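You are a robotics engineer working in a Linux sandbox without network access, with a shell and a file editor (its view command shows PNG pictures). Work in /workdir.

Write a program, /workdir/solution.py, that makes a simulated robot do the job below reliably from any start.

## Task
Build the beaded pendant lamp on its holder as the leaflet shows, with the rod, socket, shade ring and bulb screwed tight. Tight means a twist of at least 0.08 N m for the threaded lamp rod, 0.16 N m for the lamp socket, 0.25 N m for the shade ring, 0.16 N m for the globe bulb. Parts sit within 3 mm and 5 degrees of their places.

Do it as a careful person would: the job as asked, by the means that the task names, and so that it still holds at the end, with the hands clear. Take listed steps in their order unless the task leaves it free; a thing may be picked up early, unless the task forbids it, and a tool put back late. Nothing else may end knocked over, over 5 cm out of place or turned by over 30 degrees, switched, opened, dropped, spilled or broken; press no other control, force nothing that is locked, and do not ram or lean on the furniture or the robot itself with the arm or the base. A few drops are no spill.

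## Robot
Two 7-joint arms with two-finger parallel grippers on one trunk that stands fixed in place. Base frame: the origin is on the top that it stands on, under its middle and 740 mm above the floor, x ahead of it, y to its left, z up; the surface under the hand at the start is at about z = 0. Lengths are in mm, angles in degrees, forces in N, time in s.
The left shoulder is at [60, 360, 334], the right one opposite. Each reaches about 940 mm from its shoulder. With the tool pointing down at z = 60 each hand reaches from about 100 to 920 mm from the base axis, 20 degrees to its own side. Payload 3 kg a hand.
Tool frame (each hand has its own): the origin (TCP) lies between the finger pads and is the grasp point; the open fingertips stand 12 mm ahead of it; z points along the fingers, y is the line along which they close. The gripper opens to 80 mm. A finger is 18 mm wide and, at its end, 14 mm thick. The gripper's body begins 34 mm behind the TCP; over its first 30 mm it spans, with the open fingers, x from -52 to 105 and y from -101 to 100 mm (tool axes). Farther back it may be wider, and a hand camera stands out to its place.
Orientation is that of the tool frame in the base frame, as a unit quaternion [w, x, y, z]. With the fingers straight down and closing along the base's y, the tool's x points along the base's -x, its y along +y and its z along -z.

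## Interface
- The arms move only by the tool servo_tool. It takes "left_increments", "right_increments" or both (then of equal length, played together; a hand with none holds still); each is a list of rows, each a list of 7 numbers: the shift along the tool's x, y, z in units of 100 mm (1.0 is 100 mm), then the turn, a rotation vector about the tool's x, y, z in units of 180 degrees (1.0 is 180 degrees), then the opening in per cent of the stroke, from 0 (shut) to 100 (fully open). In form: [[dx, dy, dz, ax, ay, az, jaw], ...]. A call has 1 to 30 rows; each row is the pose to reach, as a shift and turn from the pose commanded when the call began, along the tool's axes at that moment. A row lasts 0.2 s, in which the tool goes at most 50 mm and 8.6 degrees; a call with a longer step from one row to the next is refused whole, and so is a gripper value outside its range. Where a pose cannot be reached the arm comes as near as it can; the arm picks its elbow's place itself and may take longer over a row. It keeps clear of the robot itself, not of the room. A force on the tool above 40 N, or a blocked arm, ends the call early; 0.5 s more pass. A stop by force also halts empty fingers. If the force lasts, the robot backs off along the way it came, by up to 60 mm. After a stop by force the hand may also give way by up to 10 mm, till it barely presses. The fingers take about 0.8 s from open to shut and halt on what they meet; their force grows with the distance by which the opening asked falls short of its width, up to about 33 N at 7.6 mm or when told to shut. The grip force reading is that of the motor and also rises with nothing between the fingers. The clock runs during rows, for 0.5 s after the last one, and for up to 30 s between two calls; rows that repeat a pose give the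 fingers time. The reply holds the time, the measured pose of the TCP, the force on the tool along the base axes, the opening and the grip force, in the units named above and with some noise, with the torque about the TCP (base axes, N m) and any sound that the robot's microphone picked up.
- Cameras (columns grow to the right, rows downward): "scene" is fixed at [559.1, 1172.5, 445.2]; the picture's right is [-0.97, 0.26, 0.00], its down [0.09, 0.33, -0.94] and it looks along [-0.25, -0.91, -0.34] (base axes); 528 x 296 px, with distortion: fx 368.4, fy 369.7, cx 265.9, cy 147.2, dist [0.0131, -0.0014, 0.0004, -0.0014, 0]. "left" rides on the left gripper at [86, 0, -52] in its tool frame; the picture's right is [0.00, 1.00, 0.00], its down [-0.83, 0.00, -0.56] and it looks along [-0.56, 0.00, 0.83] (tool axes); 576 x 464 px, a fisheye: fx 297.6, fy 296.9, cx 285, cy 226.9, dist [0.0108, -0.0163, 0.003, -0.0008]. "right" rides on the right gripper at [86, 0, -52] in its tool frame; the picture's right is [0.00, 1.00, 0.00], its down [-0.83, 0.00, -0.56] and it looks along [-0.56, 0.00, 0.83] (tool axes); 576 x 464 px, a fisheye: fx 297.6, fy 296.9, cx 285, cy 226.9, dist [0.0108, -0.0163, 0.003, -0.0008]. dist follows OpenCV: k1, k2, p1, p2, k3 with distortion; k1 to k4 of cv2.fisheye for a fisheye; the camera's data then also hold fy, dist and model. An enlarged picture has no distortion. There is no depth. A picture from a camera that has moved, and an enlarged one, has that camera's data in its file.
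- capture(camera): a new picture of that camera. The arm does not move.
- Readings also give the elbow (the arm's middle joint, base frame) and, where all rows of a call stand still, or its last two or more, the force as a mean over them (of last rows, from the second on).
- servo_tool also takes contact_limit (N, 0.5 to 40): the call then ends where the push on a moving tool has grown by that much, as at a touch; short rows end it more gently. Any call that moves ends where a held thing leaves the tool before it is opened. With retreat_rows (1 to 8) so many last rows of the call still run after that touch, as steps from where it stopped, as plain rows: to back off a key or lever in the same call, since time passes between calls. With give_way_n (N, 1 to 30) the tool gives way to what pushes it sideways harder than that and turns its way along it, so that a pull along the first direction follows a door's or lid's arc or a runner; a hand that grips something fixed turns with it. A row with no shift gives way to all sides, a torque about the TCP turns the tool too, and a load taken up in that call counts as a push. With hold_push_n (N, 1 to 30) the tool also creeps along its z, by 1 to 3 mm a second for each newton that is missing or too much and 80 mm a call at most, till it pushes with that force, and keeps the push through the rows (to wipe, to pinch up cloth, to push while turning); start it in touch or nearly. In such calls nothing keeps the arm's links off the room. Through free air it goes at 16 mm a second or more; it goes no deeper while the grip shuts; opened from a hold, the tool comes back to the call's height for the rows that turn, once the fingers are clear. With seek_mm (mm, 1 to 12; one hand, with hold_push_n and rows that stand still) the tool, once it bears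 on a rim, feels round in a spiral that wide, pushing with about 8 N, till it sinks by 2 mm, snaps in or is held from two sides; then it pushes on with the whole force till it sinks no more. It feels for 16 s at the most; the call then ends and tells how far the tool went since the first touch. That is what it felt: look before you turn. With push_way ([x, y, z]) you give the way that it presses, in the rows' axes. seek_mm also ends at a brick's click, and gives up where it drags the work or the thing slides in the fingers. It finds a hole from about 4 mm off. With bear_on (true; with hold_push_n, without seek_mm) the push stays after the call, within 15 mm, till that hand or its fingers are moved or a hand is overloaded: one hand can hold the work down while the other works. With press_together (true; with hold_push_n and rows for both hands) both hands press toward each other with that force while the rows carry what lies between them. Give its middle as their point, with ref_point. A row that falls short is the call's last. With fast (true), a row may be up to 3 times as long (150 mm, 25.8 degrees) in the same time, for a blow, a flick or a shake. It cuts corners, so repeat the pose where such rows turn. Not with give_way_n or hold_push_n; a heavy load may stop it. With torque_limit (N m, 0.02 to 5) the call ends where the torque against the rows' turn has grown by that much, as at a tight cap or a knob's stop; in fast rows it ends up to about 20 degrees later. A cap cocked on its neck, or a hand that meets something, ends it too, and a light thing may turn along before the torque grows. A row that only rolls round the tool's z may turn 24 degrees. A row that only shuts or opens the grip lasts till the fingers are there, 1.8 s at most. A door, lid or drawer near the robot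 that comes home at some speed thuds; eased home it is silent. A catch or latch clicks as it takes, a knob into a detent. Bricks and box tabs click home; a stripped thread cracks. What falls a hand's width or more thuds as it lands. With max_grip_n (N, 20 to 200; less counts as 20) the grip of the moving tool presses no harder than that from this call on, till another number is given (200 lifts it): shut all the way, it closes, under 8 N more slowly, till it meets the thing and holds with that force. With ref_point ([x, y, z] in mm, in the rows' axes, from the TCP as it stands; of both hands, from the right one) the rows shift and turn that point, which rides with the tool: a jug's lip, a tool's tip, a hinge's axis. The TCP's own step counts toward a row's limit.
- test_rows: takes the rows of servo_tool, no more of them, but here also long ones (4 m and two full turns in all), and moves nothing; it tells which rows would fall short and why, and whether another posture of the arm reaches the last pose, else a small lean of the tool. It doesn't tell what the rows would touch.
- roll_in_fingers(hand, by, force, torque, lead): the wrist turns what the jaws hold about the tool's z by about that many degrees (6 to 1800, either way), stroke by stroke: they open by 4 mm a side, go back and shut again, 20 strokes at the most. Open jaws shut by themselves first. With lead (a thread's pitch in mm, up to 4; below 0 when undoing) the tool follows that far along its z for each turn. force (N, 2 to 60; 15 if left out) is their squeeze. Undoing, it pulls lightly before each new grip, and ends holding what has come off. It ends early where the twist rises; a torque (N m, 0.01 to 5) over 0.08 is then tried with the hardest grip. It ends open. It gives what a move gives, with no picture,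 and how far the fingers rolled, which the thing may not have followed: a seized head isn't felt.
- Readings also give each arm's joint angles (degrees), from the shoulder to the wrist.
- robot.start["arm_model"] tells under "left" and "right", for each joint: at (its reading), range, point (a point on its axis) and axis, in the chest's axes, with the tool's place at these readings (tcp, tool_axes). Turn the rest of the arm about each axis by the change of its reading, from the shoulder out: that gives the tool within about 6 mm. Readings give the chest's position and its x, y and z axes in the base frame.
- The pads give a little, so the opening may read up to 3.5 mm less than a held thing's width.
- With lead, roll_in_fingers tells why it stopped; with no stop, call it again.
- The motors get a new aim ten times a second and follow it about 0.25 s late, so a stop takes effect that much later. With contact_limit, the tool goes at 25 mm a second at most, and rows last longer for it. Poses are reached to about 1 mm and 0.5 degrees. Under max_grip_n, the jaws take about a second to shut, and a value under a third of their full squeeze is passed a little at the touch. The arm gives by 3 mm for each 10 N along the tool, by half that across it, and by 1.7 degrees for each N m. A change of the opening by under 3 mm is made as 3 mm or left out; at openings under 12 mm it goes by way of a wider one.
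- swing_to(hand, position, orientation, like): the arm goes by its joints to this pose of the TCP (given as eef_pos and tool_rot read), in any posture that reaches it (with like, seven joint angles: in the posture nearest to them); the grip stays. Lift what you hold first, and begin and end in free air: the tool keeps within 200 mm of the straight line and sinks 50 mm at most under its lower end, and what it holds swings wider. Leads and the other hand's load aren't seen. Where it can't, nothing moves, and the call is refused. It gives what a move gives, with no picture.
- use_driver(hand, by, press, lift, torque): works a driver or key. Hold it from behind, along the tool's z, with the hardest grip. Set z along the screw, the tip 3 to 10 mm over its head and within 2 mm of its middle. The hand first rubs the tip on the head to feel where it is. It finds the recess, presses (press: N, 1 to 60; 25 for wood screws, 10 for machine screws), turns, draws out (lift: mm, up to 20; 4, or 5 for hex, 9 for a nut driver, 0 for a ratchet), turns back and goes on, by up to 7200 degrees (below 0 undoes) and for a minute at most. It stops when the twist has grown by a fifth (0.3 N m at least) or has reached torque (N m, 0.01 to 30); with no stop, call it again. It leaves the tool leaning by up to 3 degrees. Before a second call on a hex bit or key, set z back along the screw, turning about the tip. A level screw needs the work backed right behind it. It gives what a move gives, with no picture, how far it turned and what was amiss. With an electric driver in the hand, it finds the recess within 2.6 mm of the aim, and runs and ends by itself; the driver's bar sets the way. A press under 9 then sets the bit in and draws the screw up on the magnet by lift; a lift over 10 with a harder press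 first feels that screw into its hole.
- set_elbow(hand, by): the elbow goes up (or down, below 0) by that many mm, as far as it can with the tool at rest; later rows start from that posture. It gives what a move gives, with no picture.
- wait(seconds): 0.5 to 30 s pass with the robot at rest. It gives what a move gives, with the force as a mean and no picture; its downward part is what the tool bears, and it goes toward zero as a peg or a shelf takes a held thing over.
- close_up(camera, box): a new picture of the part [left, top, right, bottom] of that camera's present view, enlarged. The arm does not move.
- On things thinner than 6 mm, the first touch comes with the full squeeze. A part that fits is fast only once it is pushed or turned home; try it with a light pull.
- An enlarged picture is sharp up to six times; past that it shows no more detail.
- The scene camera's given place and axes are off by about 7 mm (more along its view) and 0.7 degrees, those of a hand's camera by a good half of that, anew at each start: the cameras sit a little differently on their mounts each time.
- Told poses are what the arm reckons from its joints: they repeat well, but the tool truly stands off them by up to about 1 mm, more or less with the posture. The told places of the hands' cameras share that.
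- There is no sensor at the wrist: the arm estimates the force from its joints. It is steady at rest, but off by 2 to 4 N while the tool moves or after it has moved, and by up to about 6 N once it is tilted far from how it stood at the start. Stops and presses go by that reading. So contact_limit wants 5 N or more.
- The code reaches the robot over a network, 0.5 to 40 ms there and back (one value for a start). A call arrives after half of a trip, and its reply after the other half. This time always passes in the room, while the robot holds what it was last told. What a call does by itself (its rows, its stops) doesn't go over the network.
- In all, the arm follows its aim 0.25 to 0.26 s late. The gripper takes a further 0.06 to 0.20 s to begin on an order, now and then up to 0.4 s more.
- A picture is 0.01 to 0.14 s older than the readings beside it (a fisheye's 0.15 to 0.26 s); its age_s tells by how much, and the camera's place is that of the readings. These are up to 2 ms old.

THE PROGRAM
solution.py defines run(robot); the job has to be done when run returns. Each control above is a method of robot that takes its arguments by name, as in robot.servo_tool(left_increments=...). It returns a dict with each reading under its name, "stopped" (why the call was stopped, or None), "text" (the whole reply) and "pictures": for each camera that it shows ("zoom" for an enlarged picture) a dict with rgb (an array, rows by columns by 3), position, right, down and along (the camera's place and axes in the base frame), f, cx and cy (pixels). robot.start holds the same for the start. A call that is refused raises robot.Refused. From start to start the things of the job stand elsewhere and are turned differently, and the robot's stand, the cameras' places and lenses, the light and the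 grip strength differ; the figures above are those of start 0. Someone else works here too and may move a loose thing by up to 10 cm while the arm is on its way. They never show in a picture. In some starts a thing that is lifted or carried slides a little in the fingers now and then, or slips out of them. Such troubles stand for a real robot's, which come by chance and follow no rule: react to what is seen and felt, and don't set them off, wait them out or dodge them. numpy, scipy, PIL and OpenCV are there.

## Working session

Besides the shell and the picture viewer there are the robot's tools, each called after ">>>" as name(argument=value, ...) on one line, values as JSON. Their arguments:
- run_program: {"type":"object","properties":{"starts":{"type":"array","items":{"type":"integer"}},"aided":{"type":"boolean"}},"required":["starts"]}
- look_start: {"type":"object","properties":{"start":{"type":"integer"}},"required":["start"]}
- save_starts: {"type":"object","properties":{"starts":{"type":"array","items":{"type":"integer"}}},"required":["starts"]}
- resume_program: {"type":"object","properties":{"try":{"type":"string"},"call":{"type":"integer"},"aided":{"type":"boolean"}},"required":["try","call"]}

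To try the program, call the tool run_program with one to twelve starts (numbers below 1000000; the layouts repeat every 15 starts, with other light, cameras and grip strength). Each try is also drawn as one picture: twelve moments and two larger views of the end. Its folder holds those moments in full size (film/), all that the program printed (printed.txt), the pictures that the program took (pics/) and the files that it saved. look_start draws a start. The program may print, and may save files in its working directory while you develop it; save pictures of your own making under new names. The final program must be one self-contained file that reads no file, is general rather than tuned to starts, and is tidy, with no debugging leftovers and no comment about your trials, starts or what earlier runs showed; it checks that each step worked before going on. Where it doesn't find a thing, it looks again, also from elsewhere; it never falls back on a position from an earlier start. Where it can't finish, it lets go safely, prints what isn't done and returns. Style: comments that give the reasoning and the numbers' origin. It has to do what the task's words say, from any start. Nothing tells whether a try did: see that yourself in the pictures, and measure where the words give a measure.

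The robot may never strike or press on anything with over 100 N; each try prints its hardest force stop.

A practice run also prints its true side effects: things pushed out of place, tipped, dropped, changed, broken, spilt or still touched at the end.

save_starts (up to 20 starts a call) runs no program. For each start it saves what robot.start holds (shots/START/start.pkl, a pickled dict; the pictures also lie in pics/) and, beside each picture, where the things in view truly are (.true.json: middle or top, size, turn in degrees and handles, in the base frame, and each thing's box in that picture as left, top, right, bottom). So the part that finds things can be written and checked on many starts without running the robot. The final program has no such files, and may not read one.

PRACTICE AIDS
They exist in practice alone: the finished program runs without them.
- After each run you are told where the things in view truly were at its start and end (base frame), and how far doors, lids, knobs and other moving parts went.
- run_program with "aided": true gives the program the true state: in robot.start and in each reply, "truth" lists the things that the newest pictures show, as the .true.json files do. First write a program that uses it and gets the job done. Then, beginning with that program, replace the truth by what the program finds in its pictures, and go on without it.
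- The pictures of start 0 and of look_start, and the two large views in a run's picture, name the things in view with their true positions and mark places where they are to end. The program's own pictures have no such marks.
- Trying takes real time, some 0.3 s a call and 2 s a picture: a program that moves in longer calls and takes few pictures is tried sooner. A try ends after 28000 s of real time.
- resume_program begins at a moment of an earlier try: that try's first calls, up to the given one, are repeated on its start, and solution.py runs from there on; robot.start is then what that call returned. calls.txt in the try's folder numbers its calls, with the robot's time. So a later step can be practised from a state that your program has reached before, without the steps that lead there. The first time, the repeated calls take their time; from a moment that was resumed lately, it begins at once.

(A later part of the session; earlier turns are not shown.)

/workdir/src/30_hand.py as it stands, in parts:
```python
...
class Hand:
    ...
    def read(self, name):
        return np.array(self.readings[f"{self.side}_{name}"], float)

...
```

>>> run_program(starts=[28], aided=true)

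```text
start 28: the program ran to its end; ended at 370 s after 216 calls; force stops 0; side effects: none; picture: runs/024_start28/film.png
truly, at the start (base frame, mm): pendant canopy middle [461.0, 463.0, 20.0], turned -77.0 degrees; brass collar middle [369.0, 45.0, 6.0], turned -95.0 degrees; large ribbed bead middle [317.0, 320.0, 21.0], turned -80.0 degrees; brass collar middle [280.0, 111.0, 6.0], turned -58.0 degrees; medium ribbed bead middle [179.0, 451.0, 18.0], turned -86.0 degrees; brass collar middle [365.0, 99.0, 6.0], turned -90.0 degrees; small ribbed bead middle [400.0, 319.0, 14.0], turned -92.0 degrees; socket cup middle [168.0, -124.0, 7.0], turned -85.0 degrees; drum shade middle [485.0, -155.0, 20.0], turned -79.0 degrees; threaded lamp rod middle [400.0, -314.0, 111.0], turned -90.0 degrees; lamp socket middle [347.0, -213.0, 24.0], turned -62.0 degrees; shade ring middle [230.0, -287.0, 7.0], turned -78.0 degrees; globe bulb middle [400.0, -372.0, 44.0], turned -90.0 degrees; leaflet middle [564.0, 159.0, 133.0], turned -93.0 degrees
truly, at the end (base frame, mm): pendant canopy middle [270.0, 15.0, 38.0], turned -114.0 degrees; brass collar middle [369.0, 45.0, 6.0], turned -95.0 degrees; large ribbed bead middle [270.0, 16.0, 91.0], turned 120.0 degrees; medium ribbed bead middle [179.0, 451.0, 18.0], turned -86.0 degrees; brass collar middle [365.0, 99.0, 6.0], turned -90.0 degrees; small ribbed bead middle [400.0, 319.0, 14.0], turned -92.0 degrees; socket cup middle [168.0, -124.0, 7.0], turned -85.0 degrees; drum shade middle [485.0, -155.0, 20.0], turned -79.0 degrees; threaded lamp rod middle [270.0, 15.0, 119.0], turned -28.0 degrees; lamp socket middle [347.0, -213.0, 24.0], turned -62.0 degrees; shade ring middle [230.0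, -287.0, 7.0], turned -78.0 degrees; globe bulb middle [400.0, -372.0, 44.0], turned -90.0 degrees; leaflet middle [564.0, 159.0, 133.0], turned -93.0 degrees
ch: [0.4, -0.2, -46.3]']
    stopped in row 1 (left hand): it sank and bears again, or is held from two sides; the commanded pose is now the measured one 6.0 sank 48.30000000000001 [ -0.2   1.5 181.2]
   true [270.0, 15.0, 174.0] [166.0, 182.0] tilt 8 yaw -35.0
down 289.8 [270.2  15.6 190.4] F [-1.9  3.6  2.9] Tz -0.22 w 22.9 35.7 q7 -16.6  
   true [269.0, 14.0, 64.0] [58.0, 70.0] tilt 0 yaw -31.0
grip large ribbed bead 306.0 [316.8 320.2  20.8] F [0.8 1.  1. ] Tz -0.16 w 49.9 36.0 q7 12.6  
large ribbed bead (1, 0) true off [-1.   0.7] sank 11.6 [ 2.   0.5 -0.9] 
large ribbed bead (0, 1.5) true off [1.  1.7] sank 11.7 [ 0.4  0.4 -1. ] 
large ribbed bead (-2, 0) true off [ 1.  -1.3] sank 3.2 [1.1 0.2 0.8] stopped in row 6 (left hand): 
   seek 334.2 [270.5  14.2 181.6] F [ 1.2  0.4 -1.1] Tz -0.02 w 49.9 35.8 q7 -2.9 stopped in row 1 (left hand): it sank and bears again, or is held from two sides ['the left tool went since the first touch: [-0.7, 0.4, -52.3]']
    stopped in row 1 (left hand): it sank and bears again, or is held from two sides; the commanded pose is now the measured one 6.0 sank 55.400000000000006 [  0.5  -0.1 181.6]
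   true [270.0, 14.0, 182.0] [161.0, 203.0] tilt 0 yaw 120.0
large ribbed bead (0, -3) true off [-2.  -2.3] sank 0.7 [ 1.6 -1.3  1.1] stopped in row 5 (left hand): 
   seek 347.2 [270.2  14.4 181.2] F [ 1.2 -0.2  1.1] Tz 0.05 w 49.7 35.8 q7 -1.5 stopped in row 1 (left hand): it sank and bears again, or is held from two sides ['the left tool went since the first touch: [2.1, 2.7, -54.8]']
    stopped in row 1 (left hand): it sank and bears again, or is held from two sides; the commanded pose is now the measured one 7.899999999999977 sank 55.80000000000001 [  0.2   0.1 181.2]
   true [270.0, 14.0, 182.0] [161.0, 203.0] tilt 0 yaw 120.0
large ribbed bead (3, 0) true off [-2.   0.7] sank 2.3 [ 4.  -0.2 -1.7] stopped in row 6 (left hand): 
   seek 360.0 [269.7  14.9 181.5] F [ 1.6 -0.7  0.9] Tz -0.02 w 49.7 35.8 q7 0.3 stopped in row 1 (left hand): it sank and bears again, or is held from two sides ['the left tool went since the first touch: [0.9, -0.1, -52.2]']
    stopped in row 1 (left hand): it sank and bears again, or is held from two sides; the commanded pose is now the measured one 5.899999999999977 sank 55.5 [ -0.3   0.6 181.5]
   true [270.0, 15.0, 182.0] [160.0, 204.0] tilt 1 yaw 121.0
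down 366.8 [269.6  14.9 189.8] F [ 1.3 -0.5  0.3] Tz 0.19 w 49.7 36.4 q7 0.3  
   true [270.0, 16.0, 91.0] [70.0, 112.0] tilt 0 yaw 120.0
```

```bash
cd /workdir; head -12 runs/024_start28/printed.txt | cut -c1-300; cat src/[1234]*.py dev/e10.py dev/e19.py > solution.py
```

```text
touch 19.1 [270.2  14.8 208.8] F [-1.7  0.9  0.5] Tz 0.08 w 9.5 36.2 q7 10.8 stopped in row 6 (right hand): the force on the tool changed by as much as was a 
   true [270.0, 15.0, 125.0] [28.0, 221.0] tilt 0 yaw -28.0
   true [270.0, 15.0, 125.0] [28.0, 221.0] tilt 0 yaw -28.0
roll 1800 85.9 [270.5  14.4 205.1] F [-1.   2.  -3.6] Tz -0.03 w 17.6 0.0 q7 97.5  ['fingers rolled: 990.0', 'strokes: 7']
   true [270.0, 15.0, 122.0] [25.0, 219.0] tilt 0 yaw 63.0
roll 1800 154.3 [269.8  14.8 201. ] F [-0.8  1.3 -2.2] Tz 0.15 w 17.6 0.2 q7 98.1  ['fingers rolled: 1080.0', 'strokes: 7']
   true [270.0, 15.0, 119.0] [22.0, 216.0] tilt 0 yaw 62.0
roll 1800 176.1 [270.1  14.9 200.6] F [-0.9  1.9 -2. ] Tz 0.1 w 16.5 0.0 q7 10.5 the twist at the wrist rose to the torque asked for ['fingers rolled: 64.0', 'strokes: 3']
   true [270.0, 15.0, 119.0] [22.0, 216.0] tilt 0 yaw -29.0
grip pendant canopy 185.9 [461.1 462.8  41.7] F [0.1 0.5 2.1] Tz 0.02 w 26.8 36.0 q7 -34.1  
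pendant canopy (1, 0) true off [ 0.  -0.3] sank 12.6 [1.4 1.2 0.6] 
pendant canopy (0, 1.5) true off [1.  0.7] sank 12.6 [ 0.7  0.9 -1. ] 
```

>>> run_program(starts=[28], aided=true)

```text
start 28: the program ran to its end; ended at 900 s after 233 calls; force stops 0; side effects: none; picture: runs/025_start28/film.png
truly, at the start (base frame, mm): pendant canopy middle [461.0, 463.0, 20.0], turned -77.0 degrees; brass collar middle [369.0, 45.0, 6.0], turned -95.0 degrees; large ribbed bead middle [317.0, 320.0, 21.0], turned -80.0 degrees; brass collar middle [280.0, 111.0, 6.0], turned -58.0 degrees; medium ribbed bead middle [179.0, 451.0, 18.0], turned -86.0 degrees; brass collar middle [365.0, 99.0, 6.0], turned -90.0 degrees; small ribbed bead middle [400.0, 319.0, 14.0], turned -92.0 degrees; socket cup middle [168.0, -124.0, 7.0], turned -85.0 degrees; drum shade middle [485.0, -155.0, 20.0], turned -79.0 degrees; threaded lamp rod middle [400.0, -314.0, 111.0], turned -90.0 degrees; lamp socket middle [347.0, -213.0, 24.0], turned -62.0 degrees; shade ring middle [230.0, -287.0, 7.0], turned -78.0 degrees; globe bulb middle [400.0, -372.0, 44.0], turned -90.0 degrees; leaflet middle [564.0, 159.0, 133.0], turned -93.0 degrees
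truly, at the end (base frame, mm): pendant canopy middle [461.0, 463.0, 20.0], turned -77.0 degrees; brass collar middle [369.0, 45.0, 6.0], turned -95.0 degrees; large ribbed bead middle [317.0, 320.0, 21.0], turned -80.0 degrees; brass collar middle [280.0, 111.0, 6.0], turned -58.0 degrees; medium ribbed bead middle [179.0, 451.0, 18.0], turned -86.0 degrees; brass collar middle [365.0, 99.0, 6.0], turned -90.0 degrees; small ribbed bead middle [400.0, 319.0, 14.0], turned -92.0 degrees; socket cup middle [168.0, -124.0, 7.0], turned -85.0 degrees; drum shade middle [271.0, 15.0, 239.0], turned -40.0 degrees; threaded lamp rod middle [270.0, 15.0, 119.0], turned -29.0 degrees; lamp socket middle [270.0, 15.0, 228.0], turned -2.0 degrees; shade ring middle [270.0, 15.0, 229.0], turned 109.0 degrees; globe bulb middle [270.0, 15.0, 268.0], turned -170.0 degrees; leaflet middle [564.0, 159.0, 133.0], turned -93.0 degrees
0.0, 15.0, 229.0] [222.0, 235.0] tilt 0 yaw 109.0
more 2.0999999999999996 713.7 [270.4  14.5 235.2] F [-1.   0.6 -2.2] Tz 0.05 w 63.8 0.0 q7 75.1  ['fingers rolled: 90.0', 'strokes: 2']
   true [270.0, 15.0, 229.0] [222.0, 235.0] tilt 0 yaw 108.0
grip globe bulb 723.3 [ 399.9 -372.2   58. ] F [-1.4  1.7 -0.1] Tz -0.01 w 46.2 35.7 q7 55.0  
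   true [400.0, -373.0, 104.0] [66.0, 142.0] tilt 0 yaw -90.0
touch 732.7 [270.1  14.9 291.6] F [-2.3  2.7 -0.6] Tz -0.06 w 46.2 36.1 q7 21.3 stopped in row 11 (right hand): the force on the tool changed by as much as was  
   true [270.0, 15.0, 277.0] [239.0, 316.0] tilt 0 yaw 10.0
roll 806.5 [270.   14.6 282.5] F [-1.5  0.7 -2.7] Tz -0.06 w 70.4 0.1 q7 -38.6 the twist at the wrist rose to the torque asked for ['fingers rolled: 881.0', 'strokes: 7']
   true [270.0, 15.0, 268.0] [230.0, 307.0] tilt 0 yaw -170.0
more 0.24 819.9 [269.9  14.9 282.1] F [-0.3  1.7 -0.6] Tz -0.13 w 70.4 0.1 q7 -31.9 the twist at the wrist rose to the torque asked for ['fingers rolled: 2.0', 'strokes: 2']
   true [270.0, 15.0, 268.0] [230.0, 307.0] tilt 0 yaw -169.0
more 0.33599999999999997 833.7 [270.1  15.3 281.7] F [-2.2  0.9 -1.1] Tz -0.11 w 68.9 0.0 q7 -25.3 the twist at the wrist rose to the torque asked for ['fingers rolled: 2.0', 'strokes: 2']
   true [270.0, 15.0, 268.0] [230.0, 307.0] tilt 0 yaw -168.0
more 0.48 847.3 [270.3  15.6 281.3] F [ 0.4  3.8 -0.4] Tz -0.1 w 69.5 0.0 q7 -15.4 the twist at the wrist rose to the torque asked for ['fingers rolled: 8.0', 'strokes: 2']
   true [270.0, 15.0, 268.0] [230.0, 307.0] tilt 0 yaw -167.0
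more 0.6719999999999999 863.4 [270.6  15.2 280.8] F [-2.   2.8 -2.4] Tz 0.17 w 70.4 0.1 q7 33.5 the twist at the wrist rose to the torque asked for ['fingers rolled: 38.0', 'strokes: 2']
   true [270.0, 15.0, 268.0] [230.0, 307.0] tilt 0 yaw -168.0
more 0.96 874.0 [270.4  14.2 280.8] F [-2.3  3.  -1.3] Tz -0.01 w 69.7 0.2 q7 117.0  ['fingers rolled: 90.0', 'strokes: 2']
   true [270.0, 15.0, 268.0] [230.0, 307.0] tilt 0 yaw -170.0
more 1.44 898.0 [270.6  14.5 280.8] F [-2.3  2.  -0.8] Tz 0.03 w 69.7 0.1 q7 87.9  ['fingers rolled: 90.0', 'strokes: 2']
   true [270.0, 15.0, 268.0] [230.0, 307.0] tilt 0 yaw -170.0
   true [270.0, 15.0, 119.0] [22.0, 216.0] tilt 0 yaw -29.0
   true [168.0, -124.0, 7.0] [0.0, 14.0] tilt 0 yaw -85.0
   true [270.0, 15.0, 228.0] [204.0, 252.0] tilt 0 yaw -2.0
   true [271.0, 15.0, 239.0] [219.0, 259.0] tilt 0 yaw -40.0
   true [270.0, 15.0, 229.0] [222.0, 235.0] tilt 0 yaw 109.0
```

```bash
cd /workdir; grep -v '^   true\|^    stopped' runs/024_start28/printed.txt | sed -n 5,30p | cut -c1-130; echo; python - <<'E'
import re
L=open('runs/025_start28/printed.txt').read().split('\n')
for a,b in zip(L,L[1:]):
    if a.startswith(('more','roll')):
        print(a[:16],re.search(r' w (\S+)',a).group(1),re.sub(r'.* q7 ','q7 ',a).replace('the twist at the wrist rose to the torque asked for','TW').replace('fingers rolled','fr'),re.sub(r'.*\] \[','[',b))
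E
```

```text
grip pendant canopy 185.9 [461.1 462.8  41.7] F [0.1 0.5 2.1] Tz 0.02 w 26.8 36.0 q7 -34.1  
pendant canopy (1, 0) true off [ 0.  -0.3] sank 12.6 [1.4 1.2 0.6] 
pendant canopy (0, 1.5) true off [1.  0.7] sank 12.6 [ 0.7  0.9 -1. ] 
pendant canopy (-2, 0) true off [ 1.  -1.3] sank 11.7 [ 1.1 -0.7 -0.3] 
pendant canopy (0, -3) true off [-3.  -1.3] sank 11.4 [ 1.1  0.5 -1.3] 
pendant canopy (3, 0) true off [-1.   2.7] sank 12.5 [ 1.4  0.  -0.3] 
down 225.3 [270.3  14.1 189.7] F [ 1.6 -0.4 -1. ] Tz 0.06 w 26.8 36.1 q7 -15.8  
grip brass collar 238.1 [280.5 111.7  13.9] F [1.9 0.7 0.1] Tz 0.03 w 23.1 36.5 q7 -24.2  
brass collar (1, 0) true off [0.  0.7] sank 11.1 [-0.3 -1.  -0.3] 
brass collar (0, 1.5) true off [ 2.  -0.3] sank 1.6 [0.6 0.4 0.3] stopped in row 5 (left hand): 
   seek 255.5 [270.4  16.1 181.4] F [ 0.6 -0.2  0.9] Tz 0.01 w 23.1 36.5 q7 -16.2 stopped in row 1 (left hand): it sank and bears 
brass collar (-2, 0) true off [ 1.  -3.3] sank 1.4 [0.5 0.5 0.3] stopped in row 5 (left hand): 
   seek 264.5 [270.2  14.7 221. ] F [ 2.2 -0.4  0.1] Tz -0.05 w 23.1 36.2 q7 -17.7 stopped in row 1 (left hand): it sank and bears
brass collar (0, -3) true off [-2.  -2.3] sank 1.9 [ 1.1 -1.4  0.3] stopped in row 6 (left hand): 
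   seek 271.0 [270.   14.7 221.1] F [1.2 0.  2.1] Tz 0.11 w 23.1 36.0 q7 -17.5 stopped in row 1 (left hand): it sank and bears aga
brass collar (3, 0) true off [-1.   1.7] sank 0.8 [1.9 0.1 0.4] stopped in row 7 (left hand): 
   seek 282.2 [269.8  15.8 181.2] F [ 0.6 -0.9  1. ] Tz -0.01 w 23.1 36.1 q7 -16.1 stopped in row 1 (left hand): it sank and bears
down 289.8 [270.2  15.6 190.4] F [-1.9  3.6  2.9] Tz -0.22 w 22.9 35.7 q7 -16.6  
grip large ribbed bead 306.0 [316.8 320.2  20.8] F [0.8 1.  1. ] Tz -0.16 w 49.9 36.0 q7 12.6  
large ribbed bead (1, 0) true off [-1.   0.7] sank 11.6 [ 2.   0.5 -0.9] 
large ribbed bead (0, 1.5) true off [1.  1.7] sank 11.7 [ 0.4  0.4 -1. ] 
large ribbed bead (-2, 0) true off [ 1.  -1.3] sank 3.2 [1.1 0.2 0.8] stopped in row 6 (left hand): 
   seek 334.2 [270.5  14.2 181.6] F [ 1.2  0.4 -1.1] Tz -0.02 w 49.9 35.8 q7 -2.9 stopped in row 1 (left hand): it sank and bears 
large ribbed bead (0, -3) true off [-2.  -2.3] sank 0.7 [ 1.6 -1.3  1.1] stopped in row 5 (left hand): 
   seek 347.2 [270.2  14.4 181.2] F [ 1.2 -0.2  1.1] Tz 0.05 w 49.7 35.8 q7 -1.5 stopped in row 1 (left hand): it sank and bears a
large ribbed bead (3, 0) true off [-2.   0.7] sank 2.3 [ 4.  -0.2 -1.7] stopped in row 6 (left hand): 

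roll 1800 79.8 [ 17.6 q7 97.0  ['fr: 990.0', 'strokes: 7'] [25.0, 219.0] tilt 0 yaw 64.0
roll 1800 148.5  17.6 q7 96.9  ['fr: 1080.0', 'strokes: 7'] [22.0, 216.0] tilt 0 yaw 62.0
roll 1800 170.4  17.6 q7 8.1 TW ['fr: 64.0', 'strokes: 3'] [22.0, 216.0] tilt 0 yaw -27.0
more 0.14 181.6  16.5 q7 12.1 TW ['fr: 2.0', 'strokes: 2'] [22.0, 216.0] tilt 0 yaw -29.0
more 0.2 190.3 [ 17.6 q7 99.5  ['fr: 90.0', 'strokes: 2'] [22.0, 216.0] tilt 0 yaw -29.0
more 0.3 211.2 [ 17.6 q7 70.2  ['fr: 90.0', 'strokes: 2'] [22.0, 216.0] tilt 0 yaw -29.0
more 0.45 224.6  17.6 q7 99.6  ['fr: 90.0', 'strokes: 2'] [22.0, 216.0] tilt 0 yaw -29.0
more 0.7 244.6 [ 17.6 q7 70.1  ['fr: 90.0', 'strokes: 2'] [22.0, 216.0] tilt 0 yaw -29.0
roll 326.6 [270. 56.8 q7 118.9  ['fr: 1030.0', 'strokes: 7'] [205.0, 253.0] tilt 0 yaw 48.0
roll 374.9 [270. 56.3 q7 -49.0 TW ['fr: 389.0', 'strokes: 5'] [204.0, 252.0] tilt 0 yaw 0.0
more 0.24 388.1  56.1 q7 -41.6 TW ['fr: 2.0', 'strokes: 2'] [204.0, 252.0] tilt 0 yaw -1.0
more 0.335999999 57.2 q7 -20.7 TW ['fr: 8.0', 'strokes: 2'] [204.0, 252.0] tilt 0 yaw -1.0
more 0.48 416.9  55.7 q7 10.4 TW ['fr: 29.0', 'strokes: 2'] [204.0, 252.0] tilt 0 yaw 1.0
more 0.671999999 56.1 q7 96.7  ['fr: 90.0', 'strokes: 2'] [204.0, 252.0] tilt 0 yaw -2.0
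more 0.96 442.9  55.9 q7 118.4  ['fr: 90.0', 'strokes: 2'] [204.0, 252.0] tilt 0 yaw -2.0
more 1.44 465.3  55.0 q7 92.4  ['fr: 90.0', 'strokes: 2'] [204.0, 252.0] tilt 0 yaw -2.0
roll 579.5 [269. 64.0 q7 118.9  ['fr: 1020.0', 'strokes: 7'] [222.0, 235.0] tilt 0 yaw 173.0
roll 606.1 [269. 75.9 q7 44.7 TW ['fr: 82.0', 'strokes: 3'] [222.0, 235.0] tilt 0 yaw 109.0
more 0.35 619.8  75.0 q7 50.7 TW ['fr: 1.0', 'strokes: 2'] [222.0, 235.0] tilt 0 yaw 111.0
more 0.489999999 65.6 q7 74.4 TW ['fr: 11.0', 'strokes: 2'] [222.0, 235.0] tilt 0 yaw 112.0
more 0.7 652.0 [ 65.1 q7 107.0  ['fr: 90.0', 'strokes: 3'] [222.0, 235.0] tilt 0 yaw 109.0
more 0.979999999 64.9 q7 78.3  ['fr: 90.0', 'strokes: 2'] [222.0, 235.0] tilt 0 yaw 109.0
more 1.4 691.4 [ 64.0 q7 102.5  ['fr: 90.0', 'strokes: 2'] [222.0, 235.0] tilt 0 yaw 109.0
more 2.099999999 63.8 q7 75.1  ['fr: 90.0', 'strokes: 2'] [222.0, 235.0] tilt 0 yaw 108.0
roll 806.5 [270. 70.4 q7 -38.6 TW ['fr: 881.0', 'strokes: 7'] [230.0, 307.0] tilt 0 yaw -170.0
more 0.24 819.9  70.4 q7 -31.9 TW ['fr: 2.0', 'strokes: 2'] [230.0, 307.0] tilt 0 yaw -169.0
more 0.335999999 68.9 q7 -25.3 TW ['fr: 2.0', 'strokes: 2'] [230.0, 307.0] tilt 0 yaw -168.0
more 0.48 847.3  69.5 q7 -15.4 TW ['fr: 8.0', 'strokes: 2'] [230.0, 307.0] tilt 0 yaw -167.0
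more 0.671999999 70.4 q7 33.5 TW ['fr: 38.0', 'strokes: 2'] [230.0, 307.0] tilt 0 yaw -168.0
more 0.96 874.0  69.7 q7 117.0  ['fr: 90.0', 'strokes: 2'] [230.0, 307.0] tilt 0 yaw -170.0
more 1.44 898.0  69.7 q7 87.9  ['fr: 90.0', 'strokes: 2'] [230.0, 307.0] tilt 0 yaw -170.0
```

```bash
cd /workdir
python - <<'E'
import pickle,cv2,numpy as np
rows=[]
for f in ('020_start0','021_start7','021_start10'):
    D=pickle.load(open(f'runs/{f}/survey.pkl','rb'))
    rows.append([d['full']['rgb'][...,::-1] for d in D])
    print({k:v for k,v in D[0]['full'].items() if k!='rgb'})
ims=[r[i] for r in rows for i in (0,1,3)]
cv2.imwrite('tmp/a.png',np.vstack([np.hstack(ims[i:i+3]) for i in range(0,9,3)]))
print(D[0]['truth'][0])
E
```

```text
{'position': array([329.2, 278.9, 499.7]), 'right': array([ 0.3413,  0.9399, -0.0012]), 'down': array([ 0.9108, -0.3304,  0.2476]), 'along': array([ 0.2323, -0.0857, -0.9689]), 'f': 297.6, 'cx': 285.0, 'cy': 226.9, 'fy': 296.9, 'dist': array([ 0.0108, -0.0163,  0.003 , -0.0008]), 'model': 'fisheye', 'age_s': 0.225}
{'position': array([328.6, 279.7, 500.1]), 'right': array([0.3447, 0.9387, 0.0023]), 'down': array([ 0.9092, -0.3345,  0.2478]), 'along': array([ 0.2334, -0.0833, -0.9688]), 'f': 297.6, 'cx': 285.0, 'cy': 226.9, 'fy': 296.9, 'dist': array([ 0.0108, -0.0163,  0.003 , -0.0008]), 'model': 'fisheye', 'age_s': 0.205}
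{'position': array([330.6, 281. , 500. ]), 'right': array([ 7.0e-04,  1.0e+00, -3.6e-03]), 'down': array([9.699e-01, 2.000e-04, 2.438e-01]), 'along': array([ 0.2438, -0.0037, -0.9699]), 'f': 297.6, 'cx': 285.0, 'cy': 226.9, 'fy': 296.9, 'dist': array([ 0.0108, -0.0163,  0.003 , -0.0008]), 'model': 'fisheye', 'age_s': 0.205}
{'name': 'pendant canopy', 'centre': [416.0, 483.0, 20.0], 'size': [120.0, 120.0, 40.0], 'yaw': -100.0, 'tilt': 0, 'foot_top_z': [0.0, 40.0]}
```

View /workdir/tmp/a.png

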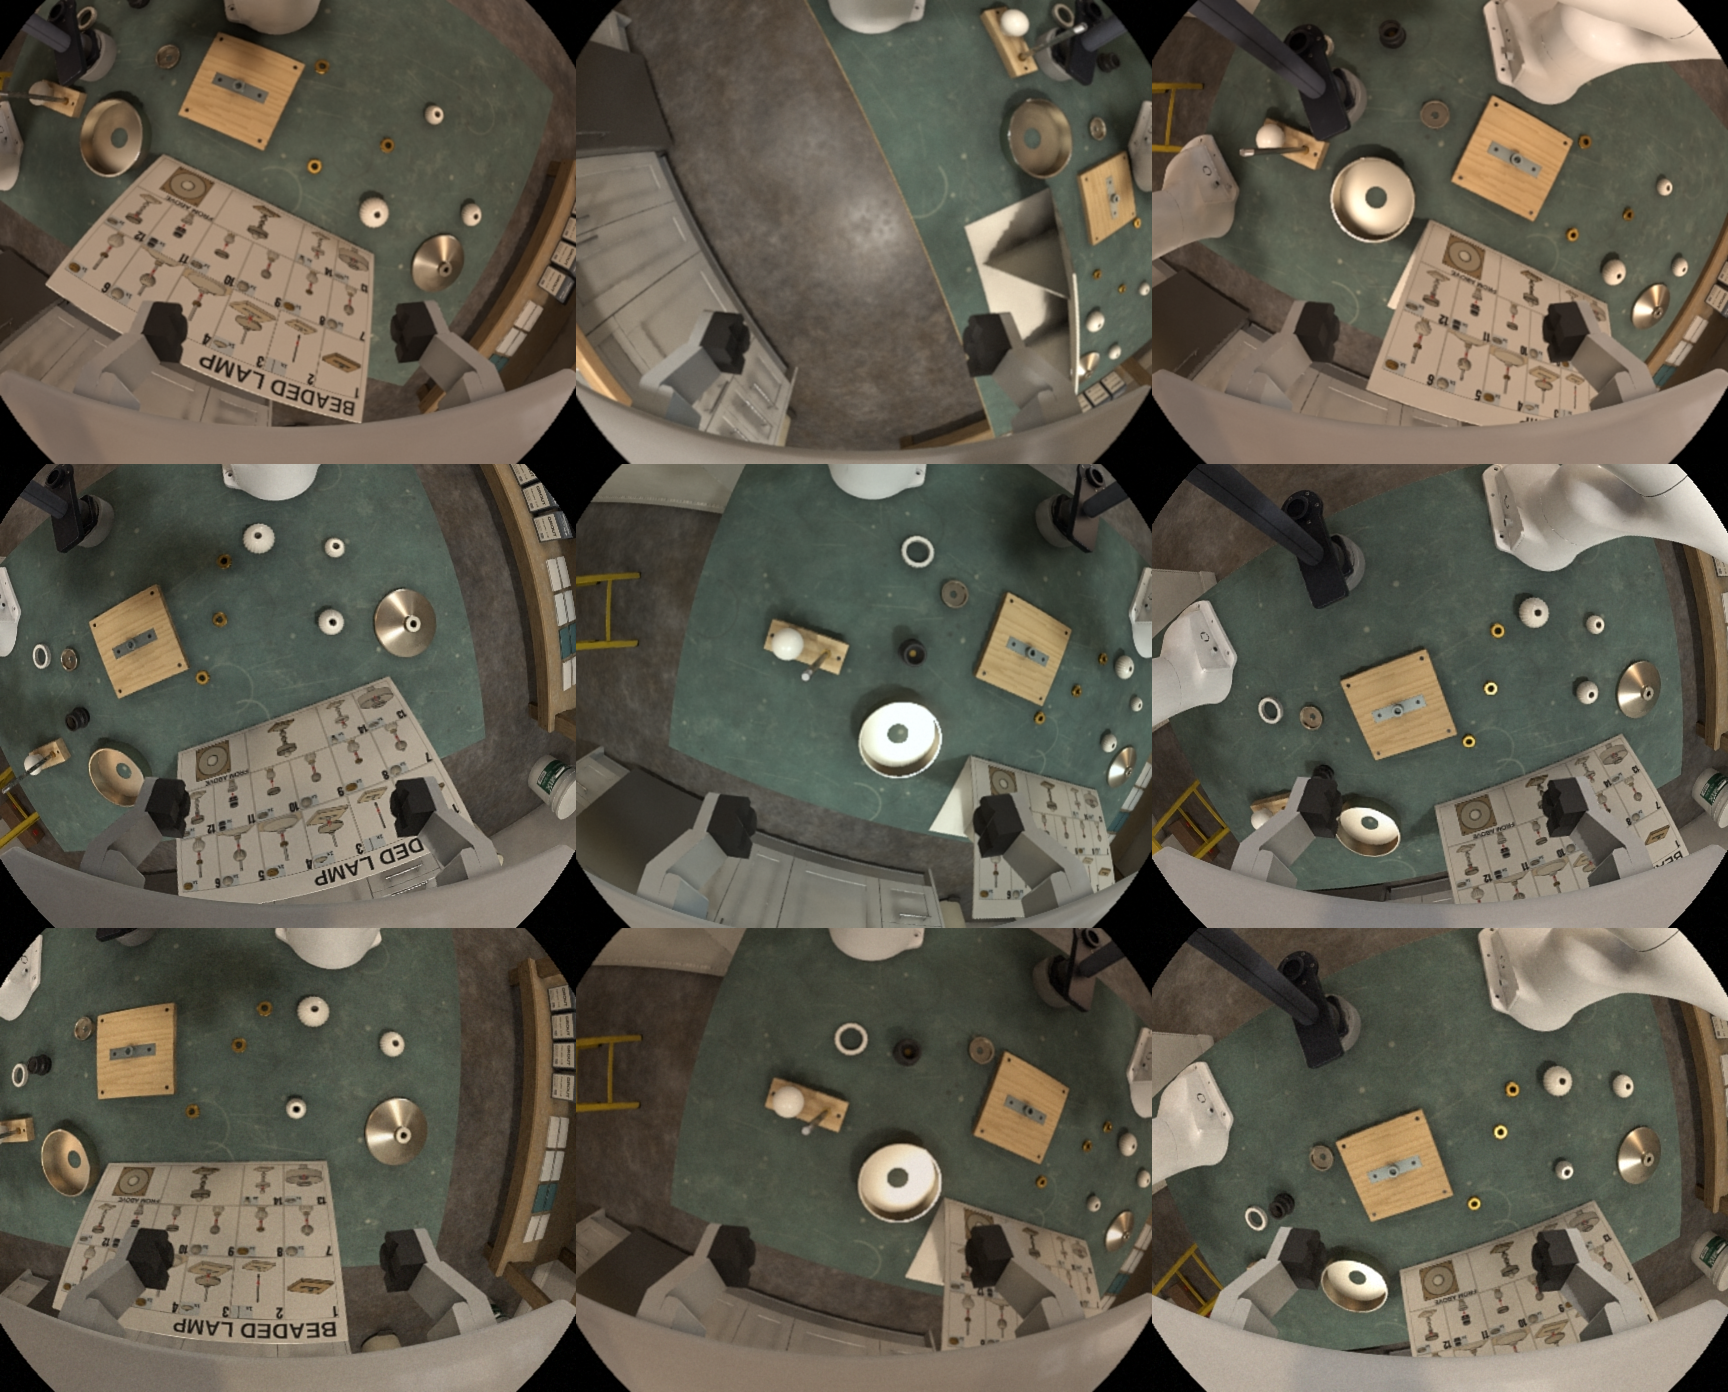

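```bash
cd /workdir; python - <<'E'
import pickle,cv2,numpy as np
D=pickle.load(open('runs/005_start13/d_geom.pkl','rb'))
print([(i,d['tag'],d['h']) for i,d in enumerate(D)])
ims=[cv2.resize(D[i]['zoom']['rgb'][...,::-1],(432,432),interpolation=cv2.INTER_AREA) for i in (0,7,10,11,12,13,14,15,23,25,27,29)]
cv2.imwrite('tmp/a.png',np.vstack([np.hstack(ims[i:i+4]) for i in range(0,12,4)]))
E
ls runs/019_start13/pics | head -80 | tr '\n' ' '
```

```text
[(0, 'bush', 'right'), (1, 'bush', 'right'), (2, 'bush', 'right'), (3, 'bush', 'right'), (4, 'bush', 'right'), (5, 'bush', 'right'), (6, 'bush', 'right'), (7, 'cup', 'right'), (8, 'cup', 'right'), (9, 'socket', 'right'), (10, 'socket', 'right'), (11, 'ring', 'right'), (12, 'shade', 'right'), (13, 'rodtop', 'right'), (14, 'rodfoot', 'right'), (15, 'bulb', 'right'), (16, 'bush', 'left'), (17, 'bush', 'left'), (18, 'bush', 'left'), (19, 'bush', 'left'), (20, 'bush', 'left'), (21, 'bush', 'left'), (22, 'bush', 'left'), (23, 'collar', 'left'), (24, 'collar', 'left'), (25, 'large', 'left'), (26, 'large', 'left'), (27, 'small', 'left'), (28, 'canopy', 'left'), (29, 'canopy', 'left'), (30, 'canopy', 'left')]
000_left.json 000_left.png 000_right.json 000_right.png 000_scene.json 000_scene.png 019_right.json 019_right.png 020_scene.json 020_scene.png 023_right.json 023_right.png 024_scene.json 024_scene.png 027_right.json 027_right.png 028_scene.json 028_scene.png 035_right.json 035_right.png 036_scene.json 036_scene.png 041_right.json 041_right.png 042_scene.json 042_scene.png 043_zoom.json 043_zoom.png 050_right.json 050_right.png 051_scene.json 051_scene.png 054_right.json 054_right.png 055_scene.json 055_scene.png 058_right.json 058_right.png 059_scene.json 059_scene.png 061_right.json 061_right.png 062_zoom.json 062_zoom.png 068_right.json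 068_right.png 069_scene.json 069_scene.png 074_right.json 074_right.png 075_scene.json 075_scene.png 076_zoom.json 076_zoom.png 082_right.json 082_right.png 083_scene.json 083_scene.png 084_right.json 084_right.png 087_right.json 087_right.png 088_scene.json 088_scene.png 090_right.json 090_right.png 091_scene.json 091_scene.png 093_right.json 093_right.png 094_zoom.json 094_zoom.png 102_right.json 102_right.png 103_scene.json 103_scene.png 108_right.json 108_right.png 109_scene.json 109_scene.png 
```

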